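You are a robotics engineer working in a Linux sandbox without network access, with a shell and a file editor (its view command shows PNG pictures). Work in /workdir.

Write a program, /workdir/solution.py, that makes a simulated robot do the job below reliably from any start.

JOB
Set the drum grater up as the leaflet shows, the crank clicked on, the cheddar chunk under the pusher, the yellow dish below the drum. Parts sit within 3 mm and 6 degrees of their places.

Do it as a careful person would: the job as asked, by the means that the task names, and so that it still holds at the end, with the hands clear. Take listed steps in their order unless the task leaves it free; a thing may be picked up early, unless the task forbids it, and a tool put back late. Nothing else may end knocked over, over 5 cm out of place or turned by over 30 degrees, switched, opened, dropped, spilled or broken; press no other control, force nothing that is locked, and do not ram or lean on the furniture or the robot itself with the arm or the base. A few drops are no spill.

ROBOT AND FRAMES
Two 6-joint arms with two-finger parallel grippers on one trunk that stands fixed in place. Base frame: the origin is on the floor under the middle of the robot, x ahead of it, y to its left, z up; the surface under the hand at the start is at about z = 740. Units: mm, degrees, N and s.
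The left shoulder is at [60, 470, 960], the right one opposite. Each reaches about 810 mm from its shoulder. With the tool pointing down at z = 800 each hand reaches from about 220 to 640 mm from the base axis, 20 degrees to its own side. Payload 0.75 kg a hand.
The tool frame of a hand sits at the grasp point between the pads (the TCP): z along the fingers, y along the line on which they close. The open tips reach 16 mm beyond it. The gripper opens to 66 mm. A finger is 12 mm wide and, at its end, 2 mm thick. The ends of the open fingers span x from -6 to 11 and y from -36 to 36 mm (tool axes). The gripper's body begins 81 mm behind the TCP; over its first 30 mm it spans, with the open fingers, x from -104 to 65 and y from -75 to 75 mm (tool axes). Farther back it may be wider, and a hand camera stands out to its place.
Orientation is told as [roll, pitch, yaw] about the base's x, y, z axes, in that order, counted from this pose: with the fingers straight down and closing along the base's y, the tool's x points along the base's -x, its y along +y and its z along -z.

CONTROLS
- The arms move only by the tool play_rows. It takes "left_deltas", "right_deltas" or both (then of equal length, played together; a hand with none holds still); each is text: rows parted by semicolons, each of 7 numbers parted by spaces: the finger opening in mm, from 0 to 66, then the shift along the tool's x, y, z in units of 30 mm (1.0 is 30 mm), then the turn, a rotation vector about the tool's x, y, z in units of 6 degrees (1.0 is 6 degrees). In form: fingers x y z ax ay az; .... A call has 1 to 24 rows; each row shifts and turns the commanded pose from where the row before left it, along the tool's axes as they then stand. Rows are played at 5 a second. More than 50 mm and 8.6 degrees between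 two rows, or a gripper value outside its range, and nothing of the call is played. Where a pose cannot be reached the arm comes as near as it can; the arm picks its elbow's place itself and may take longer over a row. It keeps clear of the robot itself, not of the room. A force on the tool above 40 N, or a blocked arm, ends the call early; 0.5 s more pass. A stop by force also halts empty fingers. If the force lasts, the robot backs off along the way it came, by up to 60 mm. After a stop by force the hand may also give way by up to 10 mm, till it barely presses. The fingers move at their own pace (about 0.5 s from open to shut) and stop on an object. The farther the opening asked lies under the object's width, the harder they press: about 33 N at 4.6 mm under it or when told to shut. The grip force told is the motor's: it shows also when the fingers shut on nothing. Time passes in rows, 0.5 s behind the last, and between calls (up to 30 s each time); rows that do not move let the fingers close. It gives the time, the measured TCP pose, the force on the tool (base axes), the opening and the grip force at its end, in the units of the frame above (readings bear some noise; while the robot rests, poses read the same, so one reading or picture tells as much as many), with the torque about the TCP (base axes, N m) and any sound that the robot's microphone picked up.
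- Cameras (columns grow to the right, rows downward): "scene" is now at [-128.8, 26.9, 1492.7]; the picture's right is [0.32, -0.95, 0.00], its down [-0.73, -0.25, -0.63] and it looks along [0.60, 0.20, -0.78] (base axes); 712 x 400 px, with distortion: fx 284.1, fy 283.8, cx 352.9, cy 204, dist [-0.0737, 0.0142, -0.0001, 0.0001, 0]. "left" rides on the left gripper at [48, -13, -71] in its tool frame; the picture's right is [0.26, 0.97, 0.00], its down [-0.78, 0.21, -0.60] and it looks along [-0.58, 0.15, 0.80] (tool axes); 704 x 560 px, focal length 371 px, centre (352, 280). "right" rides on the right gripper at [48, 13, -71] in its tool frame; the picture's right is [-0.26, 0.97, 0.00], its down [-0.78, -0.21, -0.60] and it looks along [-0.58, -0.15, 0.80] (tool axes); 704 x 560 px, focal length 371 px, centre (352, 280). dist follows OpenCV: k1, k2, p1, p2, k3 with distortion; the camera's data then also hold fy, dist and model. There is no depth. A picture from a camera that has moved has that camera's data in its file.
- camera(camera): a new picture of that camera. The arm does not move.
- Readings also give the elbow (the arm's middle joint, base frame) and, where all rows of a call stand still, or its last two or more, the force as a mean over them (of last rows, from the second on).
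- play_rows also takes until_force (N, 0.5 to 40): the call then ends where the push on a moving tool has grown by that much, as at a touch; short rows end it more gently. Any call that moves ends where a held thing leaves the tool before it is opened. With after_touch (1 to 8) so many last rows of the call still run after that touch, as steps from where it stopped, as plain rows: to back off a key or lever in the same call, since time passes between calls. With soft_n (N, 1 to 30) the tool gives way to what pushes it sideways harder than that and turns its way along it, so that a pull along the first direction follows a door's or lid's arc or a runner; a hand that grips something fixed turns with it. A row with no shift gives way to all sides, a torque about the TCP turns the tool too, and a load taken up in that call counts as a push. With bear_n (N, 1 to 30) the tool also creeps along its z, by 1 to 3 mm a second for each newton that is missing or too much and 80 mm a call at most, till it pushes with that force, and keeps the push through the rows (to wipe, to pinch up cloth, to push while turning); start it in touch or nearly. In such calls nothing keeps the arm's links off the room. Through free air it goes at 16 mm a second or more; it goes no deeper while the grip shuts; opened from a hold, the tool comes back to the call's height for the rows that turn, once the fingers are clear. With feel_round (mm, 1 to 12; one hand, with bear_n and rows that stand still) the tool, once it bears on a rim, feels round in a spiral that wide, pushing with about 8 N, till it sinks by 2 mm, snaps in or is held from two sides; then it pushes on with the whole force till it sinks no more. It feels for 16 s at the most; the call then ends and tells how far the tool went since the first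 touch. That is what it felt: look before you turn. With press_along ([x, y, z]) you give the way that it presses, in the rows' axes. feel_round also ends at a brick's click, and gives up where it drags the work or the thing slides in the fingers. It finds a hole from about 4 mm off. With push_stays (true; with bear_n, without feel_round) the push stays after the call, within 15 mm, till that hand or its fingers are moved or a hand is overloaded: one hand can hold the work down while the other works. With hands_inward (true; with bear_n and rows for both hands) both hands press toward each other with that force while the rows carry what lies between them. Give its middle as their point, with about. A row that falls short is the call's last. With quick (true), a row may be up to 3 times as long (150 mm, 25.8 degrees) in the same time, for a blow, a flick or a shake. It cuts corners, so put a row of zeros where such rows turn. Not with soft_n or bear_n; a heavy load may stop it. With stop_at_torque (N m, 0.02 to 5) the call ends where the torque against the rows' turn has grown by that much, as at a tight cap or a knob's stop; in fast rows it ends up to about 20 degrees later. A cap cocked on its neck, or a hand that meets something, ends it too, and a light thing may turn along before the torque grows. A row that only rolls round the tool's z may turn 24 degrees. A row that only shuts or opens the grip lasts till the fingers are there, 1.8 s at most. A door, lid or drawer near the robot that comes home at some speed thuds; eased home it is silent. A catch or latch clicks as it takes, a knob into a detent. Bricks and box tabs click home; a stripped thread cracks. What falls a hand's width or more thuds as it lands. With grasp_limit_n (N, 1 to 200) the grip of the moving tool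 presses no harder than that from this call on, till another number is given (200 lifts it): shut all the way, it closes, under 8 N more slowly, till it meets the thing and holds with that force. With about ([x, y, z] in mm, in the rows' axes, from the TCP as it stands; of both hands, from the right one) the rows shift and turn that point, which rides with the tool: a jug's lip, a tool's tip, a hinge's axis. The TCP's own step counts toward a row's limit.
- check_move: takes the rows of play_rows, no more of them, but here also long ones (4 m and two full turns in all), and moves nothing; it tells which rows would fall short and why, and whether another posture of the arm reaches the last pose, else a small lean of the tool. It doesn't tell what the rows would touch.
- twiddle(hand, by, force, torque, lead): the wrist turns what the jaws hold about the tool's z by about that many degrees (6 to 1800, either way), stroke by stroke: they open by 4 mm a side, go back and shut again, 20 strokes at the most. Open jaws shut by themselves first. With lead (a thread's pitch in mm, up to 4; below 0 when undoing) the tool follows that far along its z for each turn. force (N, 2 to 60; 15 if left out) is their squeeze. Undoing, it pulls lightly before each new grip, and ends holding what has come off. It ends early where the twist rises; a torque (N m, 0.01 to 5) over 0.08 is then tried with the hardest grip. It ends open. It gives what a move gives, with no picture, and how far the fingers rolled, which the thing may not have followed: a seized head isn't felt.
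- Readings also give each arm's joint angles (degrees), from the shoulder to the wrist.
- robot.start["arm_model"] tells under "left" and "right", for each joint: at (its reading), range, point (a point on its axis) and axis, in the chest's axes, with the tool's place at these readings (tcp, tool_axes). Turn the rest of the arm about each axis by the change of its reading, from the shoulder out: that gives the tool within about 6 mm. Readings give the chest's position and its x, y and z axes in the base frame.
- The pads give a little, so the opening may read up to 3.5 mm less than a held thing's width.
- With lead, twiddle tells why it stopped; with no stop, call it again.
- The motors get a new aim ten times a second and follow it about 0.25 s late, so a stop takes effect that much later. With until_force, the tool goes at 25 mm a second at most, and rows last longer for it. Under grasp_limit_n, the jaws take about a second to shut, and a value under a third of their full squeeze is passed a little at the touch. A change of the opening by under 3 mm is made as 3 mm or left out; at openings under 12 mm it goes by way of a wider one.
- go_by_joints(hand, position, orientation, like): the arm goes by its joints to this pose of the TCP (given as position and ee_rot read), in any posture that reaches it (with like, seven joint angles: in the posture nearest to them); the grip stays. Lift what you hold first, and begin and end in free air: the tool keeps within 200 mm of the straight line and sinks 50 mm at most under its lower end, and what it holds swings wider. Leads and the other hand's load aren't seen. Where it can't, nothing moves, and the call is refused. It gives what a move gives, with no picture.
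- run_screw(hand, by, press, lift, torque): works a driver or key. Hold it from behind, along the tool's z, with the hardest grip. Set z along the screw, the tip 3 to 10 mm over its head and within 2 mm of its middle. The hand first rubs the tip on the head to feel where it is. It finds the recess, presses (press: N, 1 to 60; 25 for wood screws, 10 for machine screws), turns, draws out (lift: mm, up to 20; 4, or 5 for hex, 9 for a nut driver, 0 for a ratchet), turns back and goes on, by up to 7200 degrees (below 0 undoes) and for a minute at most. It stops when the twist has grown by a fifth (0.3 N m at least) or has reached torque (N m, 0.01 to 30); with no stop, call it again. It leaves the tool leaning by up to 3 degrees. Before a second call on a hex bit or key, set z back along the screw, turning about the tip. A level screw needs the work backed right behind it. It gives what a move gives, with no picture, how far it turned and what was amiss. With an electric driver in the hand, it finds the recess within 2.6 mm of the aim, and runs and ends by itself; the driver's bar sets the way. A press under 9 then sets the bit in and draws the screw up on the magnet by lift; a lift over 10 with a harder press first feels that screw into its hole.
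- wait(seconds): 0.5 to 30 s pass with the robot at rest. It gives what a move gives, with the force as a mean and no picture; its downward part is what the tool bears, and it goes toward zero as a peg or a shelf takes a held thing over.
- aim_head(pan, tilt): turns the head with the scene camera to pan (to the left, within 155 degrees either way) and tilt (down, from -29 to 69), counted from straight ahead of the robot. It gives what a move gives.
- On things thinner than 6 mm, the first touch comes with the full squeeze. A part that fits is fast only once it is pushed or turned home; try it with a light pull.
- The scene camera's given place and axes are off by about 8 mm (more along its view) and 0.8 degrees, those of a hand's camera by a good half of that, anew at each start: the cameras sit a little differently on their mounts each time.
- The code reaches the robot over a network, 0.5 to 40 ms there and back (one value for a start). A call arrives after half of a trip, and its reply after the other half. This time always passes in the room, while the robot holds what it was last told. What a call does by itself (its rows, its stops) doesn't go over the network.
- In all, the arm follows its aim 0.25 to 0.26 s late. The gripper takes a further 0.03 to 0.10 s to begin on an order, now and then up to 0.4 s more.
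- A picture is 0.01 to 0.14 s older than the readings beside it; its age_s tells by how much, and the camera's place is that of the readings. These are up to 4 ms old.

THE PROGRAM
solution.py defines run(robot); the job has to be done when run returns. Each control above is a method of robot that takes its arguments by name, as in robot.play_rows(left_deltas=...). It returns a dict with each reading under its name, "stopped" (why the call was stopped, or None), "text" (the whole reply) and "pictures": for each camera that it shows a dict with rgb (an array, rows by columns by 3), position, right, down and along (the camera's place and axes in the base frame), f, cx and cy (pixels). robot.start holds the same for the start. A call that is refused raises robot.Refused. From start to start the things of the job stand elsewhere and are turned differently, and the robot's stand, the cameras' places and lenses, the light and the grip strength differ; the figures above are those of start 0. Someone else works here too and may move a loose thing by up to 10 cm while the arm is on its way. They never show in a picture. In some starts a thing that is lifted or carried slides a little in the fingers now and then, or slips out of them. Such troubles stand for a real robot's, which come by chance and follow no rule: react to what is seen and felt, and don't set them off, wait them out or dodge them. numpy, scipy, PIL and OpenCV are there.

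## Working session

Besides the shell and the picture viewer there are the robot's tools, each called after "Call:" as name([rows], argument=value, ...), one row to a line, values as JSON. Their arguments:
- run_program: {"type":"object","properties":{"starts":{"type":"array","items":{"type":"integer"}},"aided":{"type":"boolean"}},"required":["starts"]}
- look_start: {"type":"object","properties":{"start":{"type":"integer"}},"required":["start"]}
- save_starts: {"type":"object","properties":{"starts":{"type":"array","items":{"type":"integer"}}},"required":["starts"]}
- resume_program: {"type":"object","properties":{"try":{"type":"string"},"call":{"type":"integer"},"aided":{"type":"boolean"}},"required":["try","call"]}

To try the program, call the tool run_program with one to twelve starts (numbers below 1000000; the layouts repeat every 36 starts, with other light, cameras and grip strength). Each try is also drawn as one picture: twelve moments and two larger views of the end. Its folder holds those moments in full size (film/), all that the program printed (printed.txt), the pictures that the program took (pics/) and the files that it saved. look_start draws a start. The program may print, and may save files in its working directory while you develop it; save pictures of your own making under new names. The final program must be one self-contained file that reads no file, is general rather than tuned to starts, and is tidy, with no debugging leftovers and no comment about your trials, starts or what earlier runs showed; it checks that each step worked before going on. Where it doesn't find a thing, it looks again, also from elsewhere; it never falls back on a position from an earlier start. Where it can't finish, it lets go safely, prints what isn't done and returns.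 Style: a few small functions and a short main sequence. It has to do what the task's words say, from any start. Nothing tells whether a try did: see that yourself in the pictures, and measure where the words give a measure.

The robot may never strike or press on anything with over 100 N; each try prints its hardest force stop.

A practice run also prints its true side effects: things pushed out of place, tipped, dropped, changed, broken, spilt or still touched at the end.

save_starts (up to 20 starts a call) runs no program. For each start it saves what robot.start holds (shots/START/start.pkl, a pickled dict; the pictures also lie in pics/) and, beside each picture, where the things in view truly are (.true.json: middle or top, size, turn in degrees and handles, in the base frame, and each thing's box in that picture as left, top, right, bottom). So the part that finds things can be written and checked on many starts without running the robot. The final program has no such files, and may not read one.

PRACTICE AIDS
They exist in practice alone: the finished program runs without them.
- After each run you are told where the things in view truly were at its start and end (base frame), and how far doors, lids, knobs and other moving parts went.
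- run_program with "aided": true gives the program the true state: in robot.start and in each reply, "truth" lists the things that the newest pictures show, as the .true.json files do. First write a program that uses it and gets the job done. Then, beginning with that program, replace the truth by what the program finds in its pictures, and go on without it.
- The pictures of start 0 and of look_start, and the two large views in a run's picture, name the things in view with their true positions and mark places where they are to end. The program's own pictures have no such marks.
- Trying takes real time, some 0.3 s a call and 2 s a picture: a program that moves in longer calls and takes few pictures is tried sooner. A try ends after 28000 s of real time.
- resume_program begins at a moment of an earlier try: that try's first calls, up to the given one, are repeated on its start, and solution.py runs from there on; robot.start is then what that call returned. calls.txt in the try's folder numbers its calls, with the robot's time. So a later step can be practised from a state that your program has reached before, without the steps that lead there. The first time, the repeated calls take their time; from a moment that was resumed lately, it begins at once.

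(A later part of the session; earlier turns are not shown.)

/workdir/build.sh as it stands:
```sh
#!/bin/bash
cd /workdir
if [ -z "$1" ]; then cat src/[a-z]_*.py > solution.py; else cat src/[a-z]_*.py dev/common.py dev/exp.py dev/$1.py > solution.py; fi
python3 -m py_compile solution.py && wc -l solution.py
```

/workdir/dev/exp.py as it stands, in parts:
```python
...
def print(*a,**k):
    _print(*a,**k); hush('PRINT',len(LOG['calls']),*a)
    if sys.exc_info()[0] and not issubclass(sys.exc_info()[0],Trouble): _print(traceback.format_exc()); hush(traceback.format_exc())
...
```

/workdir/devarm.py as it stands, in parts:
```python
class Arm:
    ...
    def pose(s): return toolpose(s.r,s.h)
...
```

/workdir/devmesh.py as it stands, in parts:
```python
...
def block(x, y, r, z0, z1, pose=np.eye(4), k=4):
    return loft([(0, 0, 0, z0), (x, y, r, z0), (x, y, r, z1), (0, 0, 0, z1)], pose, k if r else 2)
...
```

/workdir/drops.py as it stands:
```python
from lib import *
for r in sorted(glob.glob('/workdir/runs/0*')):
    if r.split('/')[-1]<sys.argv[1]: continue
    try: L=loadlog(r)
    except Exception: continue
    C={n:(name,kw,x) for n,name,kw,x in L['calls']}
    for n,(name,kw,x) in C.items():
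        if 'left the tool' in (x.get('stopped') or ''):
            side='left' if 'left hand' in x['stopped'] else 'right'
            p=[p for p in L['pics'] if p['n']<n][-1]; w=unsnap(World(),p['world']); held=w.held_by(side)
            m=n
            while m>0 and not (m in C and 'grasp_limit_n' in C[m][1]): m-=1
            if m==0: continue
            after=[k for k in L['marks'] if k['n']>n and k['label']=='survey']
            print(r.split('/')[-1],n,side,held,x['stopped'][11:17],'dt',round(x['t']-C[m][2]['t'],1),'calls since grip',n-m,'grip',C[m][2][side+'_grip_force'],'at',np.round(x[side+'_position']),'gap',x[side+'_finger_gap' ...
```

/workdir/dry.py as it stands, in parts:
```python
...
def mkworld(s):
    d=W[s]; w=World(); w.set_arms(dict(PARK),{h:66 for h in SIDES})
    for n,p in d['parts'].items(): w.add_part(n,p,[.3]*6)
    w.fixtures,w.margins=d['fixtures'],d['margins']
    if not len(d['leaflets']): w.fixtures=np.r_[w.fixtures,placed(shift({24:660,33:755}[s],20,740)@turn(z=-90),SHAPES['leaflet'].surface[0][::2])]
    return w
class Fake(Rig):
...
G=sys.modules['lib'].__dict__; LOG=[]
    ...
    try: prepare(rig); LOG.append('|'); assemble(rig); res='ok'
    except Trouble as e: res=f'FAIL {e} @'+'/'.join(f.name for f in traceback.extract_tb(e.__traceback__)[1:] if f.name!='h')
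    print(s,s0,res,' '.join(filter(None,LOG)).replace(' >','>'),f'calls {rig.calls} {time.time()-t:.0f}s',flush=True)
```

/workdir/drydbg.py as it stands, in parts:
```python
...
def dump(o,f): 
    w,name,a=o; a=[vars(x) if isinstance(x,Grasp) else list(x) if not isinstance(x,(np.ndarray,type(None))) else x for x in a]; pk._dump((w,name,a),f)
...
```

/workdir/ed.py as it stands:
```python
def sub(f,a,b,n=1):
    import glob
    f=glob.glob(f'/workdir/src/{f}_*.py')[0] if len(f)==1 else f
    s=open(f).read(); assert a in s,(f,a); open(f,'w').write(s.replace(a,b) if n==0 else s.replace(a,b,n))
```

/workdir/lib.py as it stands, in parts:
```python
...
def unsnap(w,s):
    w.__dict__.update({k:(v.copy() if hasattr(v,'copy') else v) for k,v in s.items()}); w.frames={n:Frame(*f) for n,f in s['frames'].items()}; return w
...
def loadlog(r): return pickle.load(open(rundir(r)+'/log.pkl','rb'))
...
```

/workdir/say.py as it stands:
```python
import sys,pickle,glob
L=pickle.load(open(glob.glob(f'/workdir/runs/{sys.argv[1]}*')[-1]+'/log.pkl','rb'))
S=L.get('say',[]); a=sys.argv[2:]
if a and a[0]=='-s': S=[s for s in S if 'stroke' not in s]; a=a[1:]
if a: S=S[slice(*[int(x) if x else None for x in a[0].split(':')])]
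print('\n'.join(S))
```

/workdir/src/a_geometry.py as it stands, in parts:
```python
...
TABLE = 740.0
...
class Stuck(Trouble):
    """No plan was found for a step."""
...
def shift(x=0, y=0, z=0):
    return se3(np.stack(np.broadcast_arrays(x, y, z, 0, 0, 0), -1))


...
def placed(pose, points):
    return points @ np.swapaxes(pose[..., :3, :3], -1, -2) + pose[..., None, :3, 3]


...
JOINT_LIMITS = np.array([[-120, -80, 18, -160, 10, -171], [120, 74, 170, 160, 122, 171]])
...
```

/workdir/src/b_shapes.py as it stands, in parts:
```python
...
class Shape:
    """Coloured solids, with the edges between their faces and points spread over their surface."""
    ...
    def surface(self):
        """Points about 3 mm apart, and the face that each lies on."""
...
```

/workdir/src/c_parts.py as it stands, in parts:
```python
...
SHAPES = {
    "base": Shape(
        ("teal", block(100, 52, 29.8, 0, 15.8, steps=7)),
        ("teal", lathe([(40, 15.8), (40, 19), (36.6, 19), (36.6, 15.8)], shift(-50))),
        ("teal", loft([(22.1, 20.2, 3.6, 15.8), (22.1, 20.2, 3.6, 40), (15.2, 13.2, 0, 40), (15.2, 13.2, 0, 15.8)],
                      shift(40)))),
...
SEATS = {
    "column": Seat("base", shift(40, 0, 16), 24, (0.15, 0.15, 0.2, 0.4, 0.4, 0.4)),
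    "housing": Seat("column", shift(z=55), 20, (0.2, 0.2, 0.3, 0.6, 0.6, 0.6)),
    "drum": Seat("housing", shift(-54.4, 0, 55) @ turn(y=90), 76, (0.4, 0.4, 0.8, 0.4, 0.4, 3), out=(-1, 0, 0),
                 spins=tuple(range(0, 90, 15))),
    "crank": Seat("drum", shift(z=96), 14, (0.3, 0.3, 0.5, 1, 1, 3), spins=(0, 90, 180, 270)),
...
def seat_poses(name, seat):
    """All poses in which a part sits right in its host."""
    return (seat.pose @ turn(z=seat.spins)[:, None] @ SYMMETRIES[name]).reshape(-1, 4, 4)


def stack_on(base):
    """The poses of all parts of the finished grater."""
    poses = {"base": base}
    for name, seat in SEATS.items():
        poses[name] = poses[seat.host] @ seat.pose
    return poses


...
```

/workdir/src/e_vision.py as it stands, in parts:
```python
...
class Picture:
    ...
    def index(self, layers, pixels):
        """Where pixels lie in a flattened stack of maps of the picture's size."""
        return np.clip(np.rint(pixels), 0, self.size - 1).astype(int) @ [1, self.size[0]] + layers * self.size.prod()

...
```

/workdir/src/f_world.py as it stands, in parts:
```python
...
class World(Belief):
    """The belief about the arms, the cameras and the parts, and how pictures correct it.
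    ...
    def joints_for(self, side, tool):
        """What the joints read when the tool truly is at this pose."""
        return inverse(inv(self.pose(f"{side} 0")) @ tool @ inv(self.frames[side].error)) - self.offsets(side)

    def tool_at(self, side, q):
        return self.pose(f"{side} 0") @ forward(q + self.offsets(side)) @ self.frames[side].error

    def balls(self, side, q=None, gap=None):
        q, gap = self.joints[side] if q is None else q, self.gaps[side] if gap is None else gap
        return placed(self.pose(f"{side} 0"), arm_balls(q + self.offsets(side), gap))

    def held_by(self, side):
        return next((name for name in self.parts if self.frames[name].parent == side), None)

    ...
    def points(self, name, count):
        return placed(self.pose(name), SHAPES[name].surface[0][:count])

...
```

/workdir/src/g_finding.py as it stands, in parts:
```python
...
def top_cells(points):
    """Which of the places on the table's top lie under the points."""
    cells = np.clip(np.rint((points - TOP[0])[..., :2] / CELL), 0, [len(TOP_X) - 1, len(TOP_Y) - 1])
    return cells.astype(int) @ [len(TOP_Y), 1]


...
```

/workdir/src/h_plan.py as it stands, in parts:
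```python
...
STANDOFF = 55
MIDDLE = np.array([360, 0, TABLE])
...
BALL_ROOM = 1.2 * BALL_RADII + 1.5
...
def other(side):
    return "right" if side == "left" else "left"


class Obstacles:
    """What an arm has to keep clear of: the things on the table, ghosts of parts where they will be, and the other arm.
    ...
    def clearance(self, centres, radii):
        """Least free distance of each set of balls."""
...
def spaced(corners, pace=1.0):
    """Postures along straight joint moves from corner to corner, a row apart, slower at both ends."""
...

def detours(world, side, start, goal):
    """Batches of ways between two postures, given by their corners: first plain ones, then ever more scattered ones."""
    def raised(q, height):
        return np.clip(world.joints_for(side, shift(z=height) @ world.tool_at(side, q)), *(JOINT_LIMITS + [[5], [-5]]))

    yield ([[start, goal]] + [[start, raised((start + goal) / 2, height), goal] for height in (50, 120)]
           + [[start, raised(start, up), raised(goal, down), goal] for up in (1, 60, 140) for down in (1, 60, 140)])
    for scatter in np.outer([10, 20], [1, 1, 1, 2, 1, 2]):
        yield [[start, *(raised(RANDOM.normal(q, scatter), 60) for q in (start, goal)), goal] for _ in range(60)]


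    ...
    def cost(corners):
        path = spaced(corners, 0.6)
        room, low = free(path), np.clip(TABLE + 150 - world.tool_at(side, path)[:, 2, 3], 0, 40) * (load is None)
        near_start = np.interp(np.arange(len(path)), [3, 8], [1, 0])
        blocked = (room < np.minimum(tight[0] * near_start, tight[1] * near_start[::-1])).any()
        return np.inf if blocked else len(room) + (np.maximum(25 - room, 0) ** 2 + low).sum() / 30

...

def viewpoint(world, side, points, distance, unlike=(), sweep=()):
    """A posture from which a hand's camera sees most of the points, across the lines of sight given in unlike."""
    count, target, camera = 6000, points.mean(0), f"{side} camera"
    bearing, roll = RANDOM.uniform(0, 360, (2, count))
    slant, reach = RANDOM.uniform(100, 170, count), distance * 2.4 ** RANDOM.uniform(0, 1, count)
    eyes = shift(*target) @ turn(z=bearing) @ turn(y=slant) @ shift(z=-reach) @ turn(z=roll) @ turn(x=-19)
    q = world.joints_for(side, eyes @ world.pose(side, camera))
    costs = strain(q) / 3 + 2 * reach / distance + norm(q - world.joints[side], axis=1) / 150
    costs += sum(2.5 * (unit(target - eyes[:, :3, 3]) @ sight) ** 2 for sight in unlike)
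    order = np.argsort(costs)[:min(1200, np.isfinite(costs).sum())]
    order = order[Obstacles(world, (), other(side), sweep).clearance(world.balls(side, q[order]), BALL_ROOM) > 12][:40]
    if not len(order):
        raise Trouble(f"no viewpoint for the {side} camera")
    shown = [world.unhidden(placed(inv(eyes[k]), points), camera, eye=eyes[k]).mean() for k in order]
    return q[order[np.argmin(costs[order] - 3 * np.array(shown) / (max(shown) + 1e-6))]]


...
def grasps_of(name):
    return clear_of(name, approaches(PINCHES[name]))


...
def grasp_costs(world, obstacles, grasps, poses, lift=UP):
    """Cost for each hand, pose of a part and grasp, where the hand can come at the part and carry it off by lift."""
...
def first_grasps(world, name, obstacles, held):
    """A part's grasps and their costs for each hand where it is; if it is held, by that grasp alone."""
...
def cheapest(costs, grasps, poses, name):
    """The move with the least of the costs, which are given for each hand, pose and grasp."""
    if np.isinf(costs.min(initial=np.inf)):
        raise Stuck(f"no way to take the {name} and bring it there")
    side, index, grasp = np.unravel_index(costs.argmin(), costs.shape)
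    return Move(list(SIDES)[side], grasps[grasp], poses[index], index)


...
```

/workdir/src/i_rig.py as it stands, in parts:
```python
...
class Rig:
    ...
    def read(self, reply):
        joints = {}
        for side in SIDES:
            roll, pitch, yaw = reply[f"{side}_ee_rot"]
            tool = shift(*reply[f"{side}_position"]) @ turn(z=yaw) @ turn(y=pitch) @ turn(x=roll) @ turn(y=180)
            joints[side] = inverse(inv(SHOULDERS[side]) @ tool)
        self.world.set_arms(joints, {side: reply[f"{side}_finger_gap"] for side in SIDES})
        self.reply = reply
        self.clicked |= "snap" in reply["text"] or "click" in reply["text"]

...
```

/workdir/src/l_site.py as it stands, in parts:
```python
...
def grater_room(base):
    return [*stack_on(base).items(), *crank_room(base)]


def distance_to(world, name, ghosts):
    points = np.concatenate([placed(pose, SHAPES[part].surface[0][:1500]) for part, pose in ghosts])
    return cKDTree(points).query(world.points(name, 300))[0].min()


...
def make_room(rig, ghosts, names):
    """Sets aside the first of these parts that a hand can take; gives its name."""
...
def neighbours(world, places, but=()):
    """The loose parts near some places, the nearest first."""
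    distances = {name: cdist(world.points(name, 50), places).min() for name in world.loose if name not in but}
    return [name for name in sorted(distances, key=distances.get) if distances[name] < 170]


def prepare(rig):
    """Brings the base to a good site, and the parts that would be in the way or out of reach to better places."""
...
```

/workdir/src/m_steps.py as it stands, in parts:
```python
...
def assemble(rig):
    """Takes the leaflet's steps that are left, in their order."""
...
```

```bash
cd /workdir && python3 drops.py 030 2>&1 | cut -c1-230; for r in 035_start163 036_start163 037_start163 038_start165; do echo "== $r"; head -c 600 runs/$r/printed.txt; done; python3 say.py 035_start163 -s | grep -B5 -A3 -m2 PRINT | cut -c1-200; sed -n 31,60p src/c_parts.py; sed -n 60,83p src/b_shapes.py
```

```text
048_start178 215 left crank row 5  dt 4.2 calls since grip 3 grip 33.1 at [381. -46. 890.] gap 0.0 [] lands [('crank', [[-0.0, 0.0, 1.0], [386.3, -77.5, 739.8]])]
050_start184 256 left None row 7  dt 2.1 calls since grip 1 grip 4.2 at [337. 227. 815.] gap 21.6 [] lands []
050_start188 39 left None row 3  dt 4.9 calls since grip 4 grip 32.9 at [466.  43. 770.] gap 0.0 [] lands []
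053_start222 365 left cheddar row 10 dt 6.2 calls since grip 3 grip 4.2 at [439. 153. 834.] gap 0.0 [] lands [('cheddar', [[-0.0, -0.0, 1.0], [450.6, 140.3, 740.0]])]
053_start222 402 left cheddar row 8  dt 5.5 calls since grip 3 grip 3.8 at [444. 140. 948.] gap 15.6 ['heard: thud'] lands [('cheddar', [[-0.0, -0.0, 1.0], [457.4, 121.8, 740.0]])]
== 035_start163
Looking again: cannot see how the crank sits in the fingers.
Looking again: cannot see how the crank sits in the fingers.
Looking again: cannot see how the crank sits in the fingers.
Looking again: cannot see how the crank sits in the fingers.
Looking again: cannot see how the crank sits in the fingers.
Looking again: cannot see how the crank sits in the fingers.
Looking again: cannot see how the crank sits in the fingers.
Looking again: cannot see how the crank sits in the fingers.
Looking again: cannot see how the crank sits in the fingers.
Looking again: cannot see how the crank sits in the== 036_start163
[[  0.2   1.    0.  329.7]
 [ -1.    0.2  -0.   -4.9]
 [ -0.   -0.    1.  740. ]
 [  0.    0.    0.    1. ]]
== 037_start163
== 038_start165
Looking again: stopped in row 6 (left hand): the held thing left the tool; the commanded pose is now the measured one.
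Looking again: cannot find the housing.
Looking again: cannot find the housing.
Looking again: cannot find the housing.
Looking again: cannot find the housing.
Looking again: cannot find the housing.
Looking again: cannot find the housing.
Looking again: cannot find the housing.
Looking again: cannot find the housing.
Looking again: cannot find the housing.
Looking again: cannot find the housing.
Looking again: cannot find the housing.
Looking again: cannot find the housing.
L [193] hold crank True 18.3 q1.00 -1.2 0.1 -1.6 0.0 -0.1 1.5
 [196] hold crank True 18.3 q0.98 -1.2 0.1 -1.8 0.1 0.3 1.4
[201 t=432] == down
plan crank right 206 tilt 41 45 w 22.0 sk 0 at 68.2 8.5 38.2 to [329. -89. 740.]
 [213] hold crank True 20.5 q0.93 -1.2 0.0 0.5 0.3 0.2 0.4
PRINT 216 Looking again: cannot see how the crank sits in the fingers.
plan crank right 72 tilt 44 44 w 22.0 sk 0 at 68.3 8.0 39.4 to [ 319. -131.  740.]
PRINT 219 Looking again: cannot see how the crank sits in the fingers.
plan crank right 10 tilt 45 44 w 22.0 sk 0 at 68.3 8.0 39.4 to [ 322. -135.  740.]
PRINT 222 Looking again: cannot see how the crank sits in the fingers.
plan crank right 9 tilt 44 44 w 22.0 sk 0 at 68.3 8.0 39.4 to [ 323. -136.  740.]
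                                    (0, 0, 0, 75)]))),
    "chute": Shape(("clear", loft([(25.55, 21.7, 0, 0), (28.5, 24.5, 3, 0), (28.5, 24.5, 3, 11.8),
                                   (24.4, 20.4, 2.7, 11.8), (24.4, 20.4, 2.7, 60), (21.2, 17.2, 0, 60),
                                   (21.2, 17.2, 0, 12.1), (25.55, 21.7, 0, 12.1), (25.55, 21.7, 0, 0)]))),
    "leaflet": Shape(("white", block(210, 0.6, 0, 0, 305, shift(z=0.3) @ turn(x=-30))),
                     ("white", block(210, 95, 0, 0, 1, shift(y=98)))),
}


@dataclass
class Pinch:
    """A place to grip: the pads' frame, the width, how far the tips reach beyond, and whether it suits seating."""
    frame: np.ndarray
    width: float
    tip: float
    cost: float = 0.0
    seats: bool = True


def box_pinches(x, y, heights, tip, cost=0.0, seats=True):
    """Pinches across both widths of a box."""
    return [Pinch(shift(z=z) @ turn(z=angle), width, tip, cost, seats)
            for z in heights for angle, width in ((90, x), (0, y))]


def round_pinches(frame, width, tip, cost=0.0, seats=True):
    return [Pinch(frame @ turn(z=angle), width, tip, cost, seats) for angle in range(0, 180, 15)]


PINCHES = {
        points, owners = np.concatenate(points), np.concatenate(owners)
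        order = RANDOM.permutation(len(points))
        keep = RANDOM.permutation(order[np.unique(np.floor(points[order] / 3), axis=0, return_index=True)[1]])
        return points[keep], owners[keep]


def fingers(gap, margin=0.0):
    """The two fingers in the tool's frame."""
    sections = np.array([(-25, 22, 6.4, 36, -68), (-25, 21.8, 6.4, 30, -50), (-14.4, 15.5, 3.45, 17.6, -20),
                         (-1.7, 8.25, 0, 1.73, 16.2)]) + margin * np.array([-1, 1, -1, 1, 1])
    rings = np.array([[[x1, y0, z], [x1, y1, z], [x0, y1, z], [x0, y0, z]] for x0, x1, y0, y1, z in sections])
    finger = skin(np.concatenate([rings[:1, [0] * 4], rings, rings[-1:, [0] * 4]])) + [0, gap / 2, 0]
    return Shape(("black", finger), ("black", (finger * [1, -1, 1])[:, ::-1]))


FINGER_BALLS = np.array([(x, y, z, r) for xs, y, z, r in [
    ((0.5, 6), 1, 14.5, 1.8), ((-1, 7), 2.6, 8, 2.8), ((-3, 7), 5.2, 0, 4.2), ((-5, 7.5), 7.8, -10, 5.8),
    ((-7.5, 8.5), 11, -22, 7.8), ((-10, 9), 15, -37, 10.3), ((-13, 11), 19, -55, 13), ((-10, 10), 20, -73, 13)]
    for x in xs])
PALM_BALLS = np.array([(0, y, -98, 25) for y in (-56, -28, 0, 28, 56)] + [(0, 0, z, 36) for z in (-130, -165, -200)]
                      + [(-78, 0, -122, 35), (-45, 0, -130, 27), (48, -12, -88, 21), (48, 12, -88, 21)], float)
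BALL_RADII = np.r_[FINGER_BALLS[:, 3], FINGER_BALLS[:, 3], PALM_BALLS[:, 3], [33] * 6, [45] * 5]
```

```bash
cd /workdir && ls runs/038_start165/pics | grep png | sed -n 8,60p | tr '\n' ' '; python3 - <<'EOF'
import glob,cv2,numpy as np,json
fs=sorted(glob.glob('runs/038_start165/pics/*.png'),key=lambda f:int(f.split('/')[-1].split('_')[0]))
k=[i for i,f in enumerate(fs) if 'scene' in f]
print([fs[i] for i in k[:5]])
i=k[2]
sel=fs[i-5:i+1]+[fs[k[1]]]
ims=[]
for f in sel:
    im=cv2.imread(f); im=cv2.resize(im,(int(im.shape[1]*240/im.shape[0]),240),interpolation=cv2.INTER_AREA)
    if 'scene' not in f: im=im[::-1,::-1].copy()
    cv2.putText(im,f.split('/')[-1][:-4],(2,12),0,0.4,(0,255,0),1); ims.append(im); print(f,json.load(open(f[:-4]+'.json'))['position'])
a=np.hstack(ims[:4]); b=np.hstack(ims[4:]); W=max(a.shape[1],b.shape[1])
cv2.imwrite('v/a.png',np.vstack([np.pad(x,((0,0),(0,W-x.shape[1]),(0,0))) for x in (a,b)]))
EOF
```

```text
[]ls: cannot access 'runs/038_start165/pics': No such file or directory
Traceback (most recent call last):
  File "<stdin>", line 5, in <module>
IndexError: list index out of range
```

View /workdir/v/a.png

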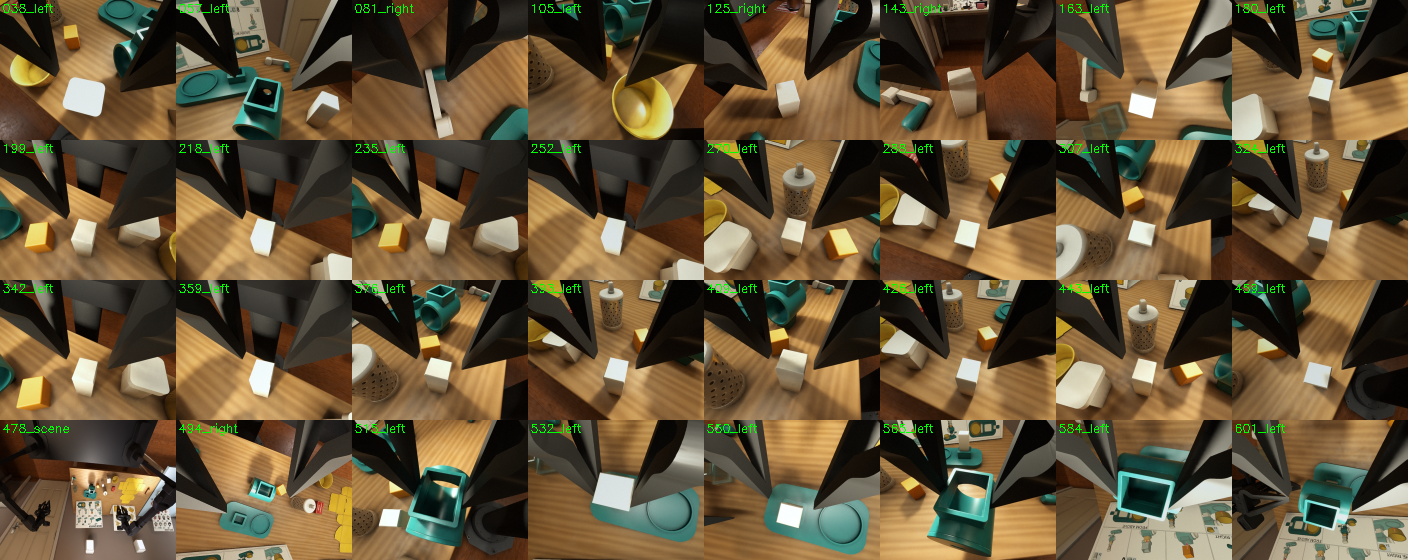

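```bash
cd /workdir && nproc && cat > edge.py <<'EOF'
from dry import *
import dry
R=[]
_r=G['route']
def rt(world,side,goal,gap):
    c=_r(world,side,goal,gap); n=world.held_by(side)
    if n:
        path=spaced(c); p=placed(world.tool_at(side,path)@world.pose(n,side),SHAPES[n].centre[None])[:,0]
        m=world.margins[top_cells(p)]; m=np.where(p[:,0]<200,m-(200-p[:,0]),m)
        R.append((n,len(path),m[0],m[-1],m.min(),(m<50).sum(),(m<20).sum(),p[:,2].max()-740,p[[0,-1],2].max()-740))
    return c
G['route']=rt
for s in map(int,sys.argv[1:]):
    rig=Fake(mkworld(s)); R.clear()
    try: prepare(rig); assemble(rig)
    except Trouble as e: print(s,'FAIL',e)
    pickle.dump(R,open(f'/tmp/edge_{s}.pkl','wb'))
EOF
rm -f /tmp/edge_*; seq 0 35 | OMP_NUM_THREADS=1 xargs -P $(nproc) -n 3 python3 edge.py; cat > edge2.py <<'EOF'
import pickle,glob,numpy as np
R=[(f.split('_')[1][:-4],*r) for f in glob.glob('/tmp/edge_*.pkl') for r in pickle.load(open(f,'rb'))]
A=np.array([r[2:] for r in R],float); print('carries',len(A),'rows',A[:,0].sum(),'rows<50',A[:,4].sum(),'rows<20',A[:,5].sum())
dip=np.minimum(A[:,1],A[:,2])-A[:,3]; print('dips>10 & <60:',((dip>10)&(A[:,3]<60)).sum(),'extra height pct',np.percentile(A[:,6]-A[:,7],[50,75,90,99]).round())
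print('start margins',np.percentile(A[:,1],[1,5,10,25,50]).round(),'end',np.percentile(A[:,2],[1,5,10,25,50]).round())
for r,d in zip(R,dip):
    if d>10 and r[5]<50: print(r[:2],np.round(r[2:]))
EOF
python3 edge2.py
```

```text
2
carries 442 rows 12441.0 rows<50 442.0 rows<20 68.0
dips>10 & <60: 31 extra height pct [ 59. 111. 136. 213.]
start margins [ 40.  50.  57.  73. 100.] end [ 47.  57.  74. 117. 212.]
('33', 'crank') [ 42.  81. 111. -15.  10.   4. 219.  92.]
('17', 'drum') [ 24. 124. 136.  46.   5.   0. 159.  99.]
('27', 'crank') [ 25.  82.  65.  40.  12.   0. 121.  63.]
('0', 'crank') [ 27.  63.  59.  36.  17.   0. 144.  63.]
('8', 'drum') [ 24. 114.  78.  42.   8.   0.  96.  94.]
('8', 'pusher') [ 65. 108. 222.  18.  17.   1. 311. 278.]
('11', 'crank') [ 23. 100.  83. -11.  15.  10. 116.  63.]
('24', 'cheddar') [ 35. 323. 129.  30.   4.   0. 252.  71.]
('31', 'drum') [ 24. 145.  56.  38.   8.   0. 147.  98.]
('31', 'crank') [ 21.  50. 128.  38.   7.   0. 113.  63.]
('6', 'crank') [ 23.  86.  57.  27.  14.   0. 111.  63.]
('35', 'drum') [ 33.  56.  56. -28.  20.  14. 232. 107.]
('23', 'drum') [ 73. 182. 255. -51.  14.   9. 313. 126.]
('25', 'drum') [ 21.  66.  84.  30.  12.   0. 147.  96.]
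('22', 'drum') [ 20.  87.  57.  39.   9.   0. 149.  96.]
('26', 'dish') [ 47.  91. 129.  13.  11.   2. 242.  66.]
('19', 'crank') [ 42.  58.  58.  45.  11.   0. 157.  63.]
('1', 'crank') [ 34.  84.  75. -61.  11.   8. 284.  53.]
('1', 'crank') [ 24.  75.  75.  32.   9.   0. 123.  64.]
('16', 'crank') [ 26.  69. 158.  38.   7.   0. 121.  63.]
('13', 'drum') [ 23.  97. 128.  37.   8.   0. 142.  96.]
('13', 'crank') [ 22.  68. 128.  49.   3.   0. 115.  63.]
('32', 'drum') [ 22.  71.  79.  24.  15.   0. 164.  97.]
('32', 'crank') [ 21.  69.  75.  32.   9.   0. 110.  63.]
('21', 'crank') [ 65.  75. 181.  21.  23.   0. 289. 126.]
('21', 'dish') [ 65.  66. 224. -36.  12.   8. 676.  66.]
('18', 'crank') [ 23.  63. 143.  45.   3.   0. 115.  63.]
('28', 'crank') [ 58.  76. 109.  46.   5.   0. 119.  61.]
```

```bash
cd /workdir && cmp solution.py old/solution_final_a.py && diff -rq src old/src_final_a; echo checked; grep -n "def inverse" -A26 src/b_shapes.py src/a_geometry.py | cut -d- -f3- ; grep -n "def joints_for" -A8 src/*.py; grep -n "def tool_at" -A6 src/*.py; grep -n "def block" -A8 src/b_shapes.py; grep -n "margins" src/*.py | cut -c1-150; grep -n "SHAPES" src/*.py | grep -v 'SHAPES\[' ; cat ed.py
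```

```text
checked
src/a_geometry.py:123:def inverse(tool):
    """Joint angles for a tool pose in the shoulder's frame; out of reach, the elbow comes out past its limit."""
    hand = tool @ inv(FLANGE)
    x, y, z = np.moveaxis(hand[..., :3, 3], -1, 0)
    upper, fore = np.hypot(60, 300), 300
    span = np.clip(norm(hand[..., :3, 3], axis=-1), 30, upper + fore - 1e-3)
    waist, rise = np.degrees(np.arctan2(y, x)), np.degrees(np.arctan2(z, np.hypot(x, y)))
    lift = np.degrees(np.arccos((upper ** 2 + span ** 2 - fore ** 2) / (2 * upper * span)))
    pitch = np.degrees(np.arccos((fore ** 2 + span ** 2 - upper ** 2) / (2 * fore * span))) - rise
    shoulder = np.degrees(np.arctan2(300, 60)) - rise - lift
    w = turn(y=-pitch) @ turn(z=-waist) @ hand
    wrist = np.degrees([np.arctan2(w[..., 1, 0], -w[..., 2, 0]), np.arccos(np.clip(w[..., 0, 0], -1, 1)),
                        np.arctan2(w[..., 0, 1], w[..., 0, 2])])
    return np.stack([waist, shoulder, pitch + 90 - shoulder, *wrist], -1)


def joint_room(q):
    """Degrees left to the nearest joint limit."""
    return np.minimum(q - JOINT_LIMITS[0], JOINT_LIMITS[1] - q).min(-1)


def torques(q, force, point):
    """Torque about each joint from a force at a point that is given in the tool's frame."""
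    links = link_poses(q)
    joint_axes = np.einsum("jab,jb->ja", links[:, :3, :3], JOINT_AXES[:, 3:])
    return np.cross(joint_axes, placed(links[5] @ FLANGE, np.array([point])) - links[:, :3, 3]) @ force

src/f_world.py:49:    def joints_for(self, side, tool):
src/f_world.py-50-        """What the joints read when the tool truly is at this pose."""
src/f_world.py-51-        return inverse(inv(self.pose(f"{side} 0")) @ tool @ inv(self.frames[side].error)) - self.offsets(side)
src/f_world.py-52-
src/f_world.py-53-    def tool_at(self, side, q):
src/f_world.py-54-        return self.pose(f"{side} 0") @ forward(q + self.offsets(side)) @ self.frames[side].error
src/f_world.py-55-
src/f_world.py-56-    def balls(self, side, q=None, gap=None):
src/f_world.py-57-        q, gap = self.joints[side] if q is None else q, self.gaps[side] if gap is None else gap
src/f_world.py:53:    def tool_at(self, side, q):
src/f_world.py-54-        return self.pose(f"{side} 0") @ forward(q + self.offsets(side)) @ self.frames[side].error
src/f_world.py-55-
src/f_world.py-56-    def balls(self, side, q=None, gap=None):
src/f_world.py-57-        q, gap = self.joints[side] if q is None else q, self.gaps[side] if gap is None else gap
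src/f_world.py-58-        return placed(self.pose(f"{side} 0"), arm_balls(q + self.offsets(side), gap))
src/f_world.py-59-
22:def block(x, y, r, bottom, top, pose=np.eye(4), steps=4):
23-    return loft([(0, 0, 0, bottom), (x, y, r, bottom), (x, y, r, top), (0, 0, 0, top)], pose, steps)
24-
25-
26-class Shape:
27-    """Coloured solids, with the edges between their faces and points spread over their surface."""
28-
29-    def __init__(self, *solids):
30-        faces = np.concatenate([triangles for _, triangles in solids])
src/f_world.py:18:        self.joints, self.gaps, self.parts, self.margins, self.failed_grasps = {}, {}, [], None, []
src/g_finding.py:257:        world.margins = np.minimum(table_edge(wood * ((x < 360) & (np.abs(y - 80) < 230)), 0),
src/g_finding.py:259:        clutter = cells[1:][(shown[1:] >= 3) & (bare[1:] == 0) & (world.margins > 20)]
src/h_plan.py:223:    room = np.minimum(obstacles.distance(TOP[:, None] + np.outer([15, 50], [0, 0, 1])).min(1), world.margins + 15)
src/h_plan.py:232:    free = np.minimum(obstacles.distance(points), world.margins[top_cells(points)] + 5).min(-1) > 18
src/k_skills.py:168:    room = np.minimum(Obstacles(world, [name]).distance(spots + UP / 2), world.margins[::5]).clip(0, 120)
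src/l_site.py:52:    edge = MIDDLE[0] - world.margins[top_cells(MIDDLE)]
src/l_site.py:59:            room = np.minimum(fixtures.query(feet)[0], world.margins[top_cells(feet)]).min(1)
src/c_parts.py:3:SHAPES = {
src/f_world.py:65:        self.parts = [part for part in SHAPES if part in self.parts or part == name]
src/f_world.py:132:        elif parent in SHAPES:
src/f_world.py:142:            if self.frames[name].parent in SHAPES:
def sub(f,a,b,n=1):
    import glob
    f=glob.glob(f'/workdir/src/{f}_*.py')[0] if len(f)==1 else f
    s=open(f).read(); assert a in s,(f,a); open(f,'w').write(s.replace(a,b) if n==0 else s.replace(a,b,n))
```

```bash
cd /workdir && cat > /tmp/e1.py <<'EOF'
from ed import sub
sub('h','''    def raised(q, height):
        return np.clip(world.joints_for(side, shift(z=height) @ world.tool_at(side, q)), *(JOINT_LIMITS + [[5], [-5]]))

    yield ([[start, goal]] + [[start, raised((start + goal) / 2, height), goal] for height in (50, 120)]
           + [[start, raised(start, up), raised(goal, down), goal] for up in (1, 60, 140) for down in (1, 60, 140)])
''','''    def raised(q, height, aside=np.zeros(3)):
        tools = shift(z=height) @ shift(*aside.T) @ world.tool_at(side, q)
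        return np.clip(world.joints_for(side, tools), *(JOINT_LIMITS + [[5], [-5]]))

    steps = np.linspace(start, goal, 5)
    bow = world.tool_at(side, steps)[:, :3, 3]
    to_chord = np.linspace(bow[0], bow[-1], 5) - bow
    yield ([[start, goal]] + [[start, raised(steps[2], height), goal] for height in (50, 120)]
           + [[start, *raised(steps, height, to_chord)[1:-1], goal] for height in (0, 40, 90)]
           + [[start, raised(start, up), raised(goal, down), goal] for up in (1, 60, 140) for down in (1, 60, 140)])
''')
sub('h','''def route(world, side, goal, gap):''','''def exposure(world, places, loaded):
    """Cost of the places that a hand passes: an empty one keeps high, a load stays low and well over the table."""
    heights = places[:, 2] - TABLE
    if loaded:
        return 3 * np.maximum(70 - world.margins[top_cells(places)], 0) + heights / 10
    return np.clip(150 - heights, 0, 40)


def route(world, side, goal, gap):''')
sub('h','''        room, low = free(path), np.clip(TABLE + 150 - world.tool_at(side, path)[:, 2, 3], 0, 40) * (load is None)
''','''        room, risk = free(path), exposure(world, world.tool_at(side, path)[:, :3, 3], load is not None)
''')
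sub('h','** 2 + low).sum() / 30','** 2 + risk).sum() / 30')
sub('c','''                     ("white", block(210, 95, 0, 0, 1, shift(y=98)))),
''','''                     ("white", block(210, 95, 0, 0, 1, shift(y=98)))),
    "hand": Shape(("black", block(15, 45, 0, -70, 16)), ("black", block(85, 75, 40, -180, -70, shift(-20)))),
''')
sub('m','''def clear_for(rig, name, moved):
    """Sets aside a part that may keep the hands from taking the named one or seating it; gives its name."""
    world, base = rig.world, rig.world.pose("base")
    free = first_grasps(world, name, Obstacles(world, [name]), None)[1].min() < np.inf
    places = [MIDDLE, stack_on(base)[name][:3, 3]] if free else [world.points(name, 50).mean(0)]
    names = neighbours(world, places, [name, *moved]) + [name] * (name in world.loose)
    return make_room(rig, grater_room(base), names)
''','''def hand_room(world, name):
    """Ghosts of the hand as it would best seat a part and leave it if no loose part were in the way."""
    seat, grasps = SEATS[name], grasps_of(name)
    host, grasps = world.pose(seat.host), grasps[grasps.seats]
    poses, obstacles = host @ seat_poses(name, seat), Obstacles(world, [name, *world.loose])
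    move = cheapest(grasp_costs(world, obstacles, grasps, poses, host[:3, :3] @ seat.entry), grasps, poses, name)
    return [("hand", move.pose @ move.grasp.pose @ shift(z=-back)) for back in (0, STANDOFF)]


def clear_for(rig, name, moved):
    """Sets aside a part that may keep the hands from taking the named one or seating it; gives its name."""
    world, base, hand = rig.world, rig.world.pose("base"), hand_room(rig.world, name)
    if first_grasps(world, name, Obstacles(world, [name]), None)[1].min() < np.inf:
        names = neighbours(world, [MIDDLE, stack_on(base)[name][:3, 3]], [name])
        names.sort(key=lambda part: distance_to(world, part, hand) > 10)
    else:
        names = neighbours(world, [world.points(name, 50).mean(0)], [name])
    names += [name] * (name in world.loose)
    return make_room(rig, grater_room(base) + hand, [part for part in names if part not in moved])
''')
EOF
PYTHONPATH=. python3 /tmp/e1.py && cat > st2.py <<'EOF'
from dry import *
import dry
L=loadlog('053_start222'); m=[m for m in L['marks'] if m['label']=='stuck'][0]
for seed in map(int,sys.argv[1:]):
    G['RANDOM']=np.random.default_rng(seed)
    w=unsnap(World(),m['world']); w.fixtures=m['fixtures'].astype(float); dry.LOG.clear(); rig=Fake(w); t=time.time()
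    try: assemble(rig); res='ok'
    except Trouble as e: res=f'FAIL {e}'
    print(seed,res,' '.join(filter(None,dry.LOG)).replace(' >','>'),f'calls {rig.calls} {time.time()-t:.0f}s',flush=True)
EOF
seq 1 8 | OMP_NUM_THREADS=1 xargs -P 2 -n 4 python3 st2.py
```

```text
5 ok !fetch houL> colR colL houL houL druL druL craR craR craR cheL cheL chuR chuL pusR disL calls 373 32s
1 ok !fetch houL> colR colL houL houL druL druL craR craR craR cheL cheL chuR chuL pusR disL calls 373 37s
6 ok !fetch houL> colR colL houL houL druL druL craR craR craR cheL cheL chuR chuL pusR disL calls 373 32s
2 ok !fetch houL> colR colL houL houL druL druL craR craR craR cheL cheL chuR chuL pusR disL calls 373 28s
7 ok !fetch houL> colR colL houL houL druL druL craR craR craR cheL cheL chuR chuL pusR disL calls 373 27s
3 ok !fetch houL> colR colL houL houL druL druL craR craR craR cheL cheL chuR chuL pusR disL calls 373 25s
8 ok !fetch houL> colR colL houL houL druL druL craR craR craR cheL cheL chuR chuL pusR disL calls 373 27s
4 ok !fetch houL> colR colL houL houL druL druL !fetch pusL> craR craL craR cheL cheL chuR chuL pusL disL calls 395 43s
```

```bash
cd /workdir && rm -f /tmp/edge_*; seq 0 35 | OMP_NUM_THREADS=1 timeout 560 xargs -P 2 -n 3 python3 edge.py; ls /tmp/edge_* | wc -l; python3 edge2.py
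```

```text
36
carries 443 rows 11704.0 rows<50 186.0 rows<20 34.0
dips>10 & <60: 10 extra height pct [ 35.  65. 116. 261.]
start margins [ 42.  53.  57.  73. 102.] end [ 47.  57.  72. 116. 213.]
('31', 'crank') [35. 62. 57. 20. 29.  5. 53. 52.]
('35', 'drum') [ 33.  56.  56. -28.  20.  14. 232. 107.]
('22', 'dish') [37. 85. 75. 38. 16.  0. 98. 62.]
('32', 'drum') [ 23.  78.  79.  36.  11.   0. 154. 107.]
('21', 'crank') [ 65.  75. 181.  21.  23.   0. 289. 126.]
('21', 'dish') [ 65.  66. 224. -36.  12.   8. 676.  66.]
('18', 'crank') [ 23.  63. 143.  45.   3.   0. 115.  63.]
```

```bash
cd /workdir && cat > /tmp/e2.py <<'EOF'
from ed import sub
sub('h','''    for ways in detours(world, side, start, goal):
        costs = [cost(np.array(way)) for way in ways]
        if min(costs) < np.inf:
            return np.array(ways[np.argmin(costs)])
    raise Stuck(f"no free way for the {side} arm")
''','''    ways, costs = [], []
    for batch in detours(world, side, start, goal):
        ways += batch
        costs += [cost(np.array(way)) for way in batch]
        if min(costs) < (np.inf if load is None else 130):
            break
    if min(costs) == np.inf:
        raise Stuck(f"no free way for the {side} arm")
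    return np.array(ways[np.argmin(costs)])
''')
EOF
PYTHONPATH=. python3 /tmp/e2.py; cat > edge3.py <<'EOF'
from dry import *
import dry,inspect as I
src=open('/workdir/src/h_plan.py').read().replace("    if min(costs) == np.inf:\n        raise Stuck(f\"no free way","    load and CO.append((load,len(ways),round(min(costs[:15])) if min(costs[:15])<np.inf else -1,round(min(costs),0)))\n    if min(costs) == np.inf:\n        raise Stuck(f\"no free way")
i=src.index('def route'); j=src.index('def viewpoint'); G['CO']=CO=[]; exec(src[i:j],G)
for s in map(int,sys.argv[1:]):
    rig=Fake(mkworld(s)); CO.clear()
    try: prepare(rig); assemble(rig)
    except Trouble as e: print(s,'FAIL',e)
    print(s,[c[2] for c in CO],[c for c in CO if c[1]>15],flush=True)
EOF
echo 21 35 31 32 22 18 0 1 8 23 | OMP_NUM_THREADS=1 xargs -P 2 -n 5 python3 edge3.py
```

```text
18 [144, 149, 84, 185, 29, 88, 80, 41, 69, 124, 22] [('column', 135, 144, np.float64(144.0)), ('housing', 135, 149, np.float64(149.0)), ('drum', 135, 185, np.float64(152.0))]
21 [26, 49, 47, 322, 98, 86, 159, 235, 39, 54, 52, -1] [('drum', 135, 322, np.float64(312.0)), ('crank', 135, 159, np.float64(159.0)), ('crank', 135, 235, np.float64(192.0)), ('dish', 135, -1, np.float64(288.0))]
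0 [169, 26, 115, 47, 111, 134, 98, 29, 44, 112, 21, 50] [('column', 135, 169, np.float64(169.0)), ('crank', 135, 134, np.float64(85.0))]
35 [74, 98, 31, 72, 297, 200, 113, 116, 57, 50, 62, 36] [('drum', 75, 297, np.float64(113.0)), ('crank', 135, 200, np.float64(187.0))]
1 [13, 41, 36, 57, 243, -1, 119, 356, 62, 37, 96, 237, 91] [('drum', 75, 243, np.float64(119.0)), ('crank', 75, -1, np.float64(87.0)), ('crank', 135, 356, np.float64(158.0)), ('pusher', 135, 237, np.float64(203.0))]
31 [19, 159, 29, 64, 161, 96, 57, 126, 127, 85, 51, 41] [('housing', 135, 159, np.float64(159.0)), ('drum', 75, 161, np.float64(119.0))]
8 [68, 144, 100, 59, 44, 87, 129, 34, 37, 721, 194] [('housing', 135, 144, np.float64(144.0)), ('pusher', 135, 721, np.float64(215.0)), ('dish', 135, 194, np.float64(143.0))]
32 [18, 25, 45, 134, 53, 211, 19, 154, 70, 37, 53, 27, 49, 41] [('housing', 135, 134, np.float64(134.0)), ('drum', 75, 211, np.float64(129.0)), ('crank', 75, 154, np.float64(125.0))]
23 [80, 129, 52, -1, 105, 311, 93, 106, 132, -1] [('drum', 75, -1, np.float64(98.0)), ('crank', 135, 311, np.float64(136.0)), ('pusher', 75, 132, np.float64(128.0)), ('dish', 75, -1, np.float64(41.0))]
22 [33, 36, 30, 91, 140, 142, 149, 121, 38, 244, 59, 105, 42] [('drum', 75, 140, np.float64(92.0)), ('crank', 135, 142, np.float64(142.0)), ('crank', 135, 149, np.float64(149.0)), ('chute', 135, 244, np.float64(196.0))]
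```

```bash
cd /workdir && cat > edge4.py <<'EOF'
from dry import *
import dry
src=open('/workdir/old/src_final_a/h_plan.py').read()
i=src.index('def detours'); j=src.index('def viewpoint'); exec(src[i:j].replace('detours','old_detours').replace('def route','def old_route'),G)
R=[]; _r=G['route']
def rt(world,side,goal,gap):
    t=time.process_time(); c=_r(world,side,goal,gap); t=time.process_time()-t; n=world.held_by(side)
    if n:
        try: o=G['old_route'](world,side,goal,gap)
        except Stuck: return c
        ob=Obstacles(world,[n],other(side)); cargo=placed(world.pose(n,side),SHAPES[n].surface[0][:80]); row=[t]
        for way in (o,c):
            path=spaced(way); tools=world.tool_at(side,path)
            room=ob.clearance(np.concatenate([world.balls(side,path,gap),placed(tools,cargo)],-2),np.r_[BALL_ROOM,np.full(80,5)])
            m=world.margins[top_cells(tools[:,:3,3])]; mid=room[3:-3] if len(room)>6 else [99]
            row+=[len(path),np.min(mid),(np.array(mid)<8).sum(),(m<50).sum(),(m<20).sum(),(tools[:,2,3]-740).mean()]
        R.append(row)
    return c
G['route']=rt
for s in map(int,sys.argv[1:]):
    rig=Fake(mkworld(s)); R.clear()
    try: prepare(rig); assemble(rig)
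    except Trouble as e: print(s,'FAIL',e)
    pickle.dump(R,open(f'/tmp/edge_{s}.pkl','wb'))
EOF
rm -f /tmp/edge_*; seq 0 2 35 | OMP_NUM_THREADS=1 timeout 570 xargs -P 2 -n 3 python3 edge4.py; python3 - <<'EOF'
import pickle,glob,numpy as np
A=np.array([r for f in glob.glob('/tmp/edge_*.pkl') for r in pickle.load(open(f,'rb'))],float); print(len(A),'cpu',np.percentile(A[:,0],[50,90,100]).round(1))
for n,B in (('old',A[:,1:7]),('new',A[:,7:])): print(n,'rows',B[:,0].sum(),'min room pct',np.percentile(B[:,1],[1,5,10,25,50]).round(1),'rows room<8',B[:,2].sum(),'edge<50',B[:,3].sum(),'<20',B[:,4].sum(),'height',B[:,5].mean().round())
EOF
```

```text
225 cpu [0.1 1.3 2.4]
old rows 6201.0 min room pct [ 5.4 10.4 15.1 19.  27. ] rows room<8 20.0 edge<50 224.0 <20 65.0 height 166.0
new rows 5901.0 min room pct [ 8.7 13.3 17.  20.3 26.7] rows room<8 5.0 edge<50 90.0 <20 6.0 height 155.0
```

```bash
cd /workdir && ./build.sh && python3 lint.py; awk 'length>120' solution.py | wc -l; diff old/solution_final_a.py solution.py | grep -c '^[<>]'; cp solution.py old/solution_final_b.py; rm -rf old/src_final_b; cp -r src old/src_final_b
```

```text
2426 solution.py
long route 30
unused run 2421
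lines 2427 >120: 0 >128: []
comments: [" mean and spread of a picture's tones, counted from those of the table", 'p < self.seat.depth - 2 and attempt:  # on the square shaft, but askew']
0
62
```

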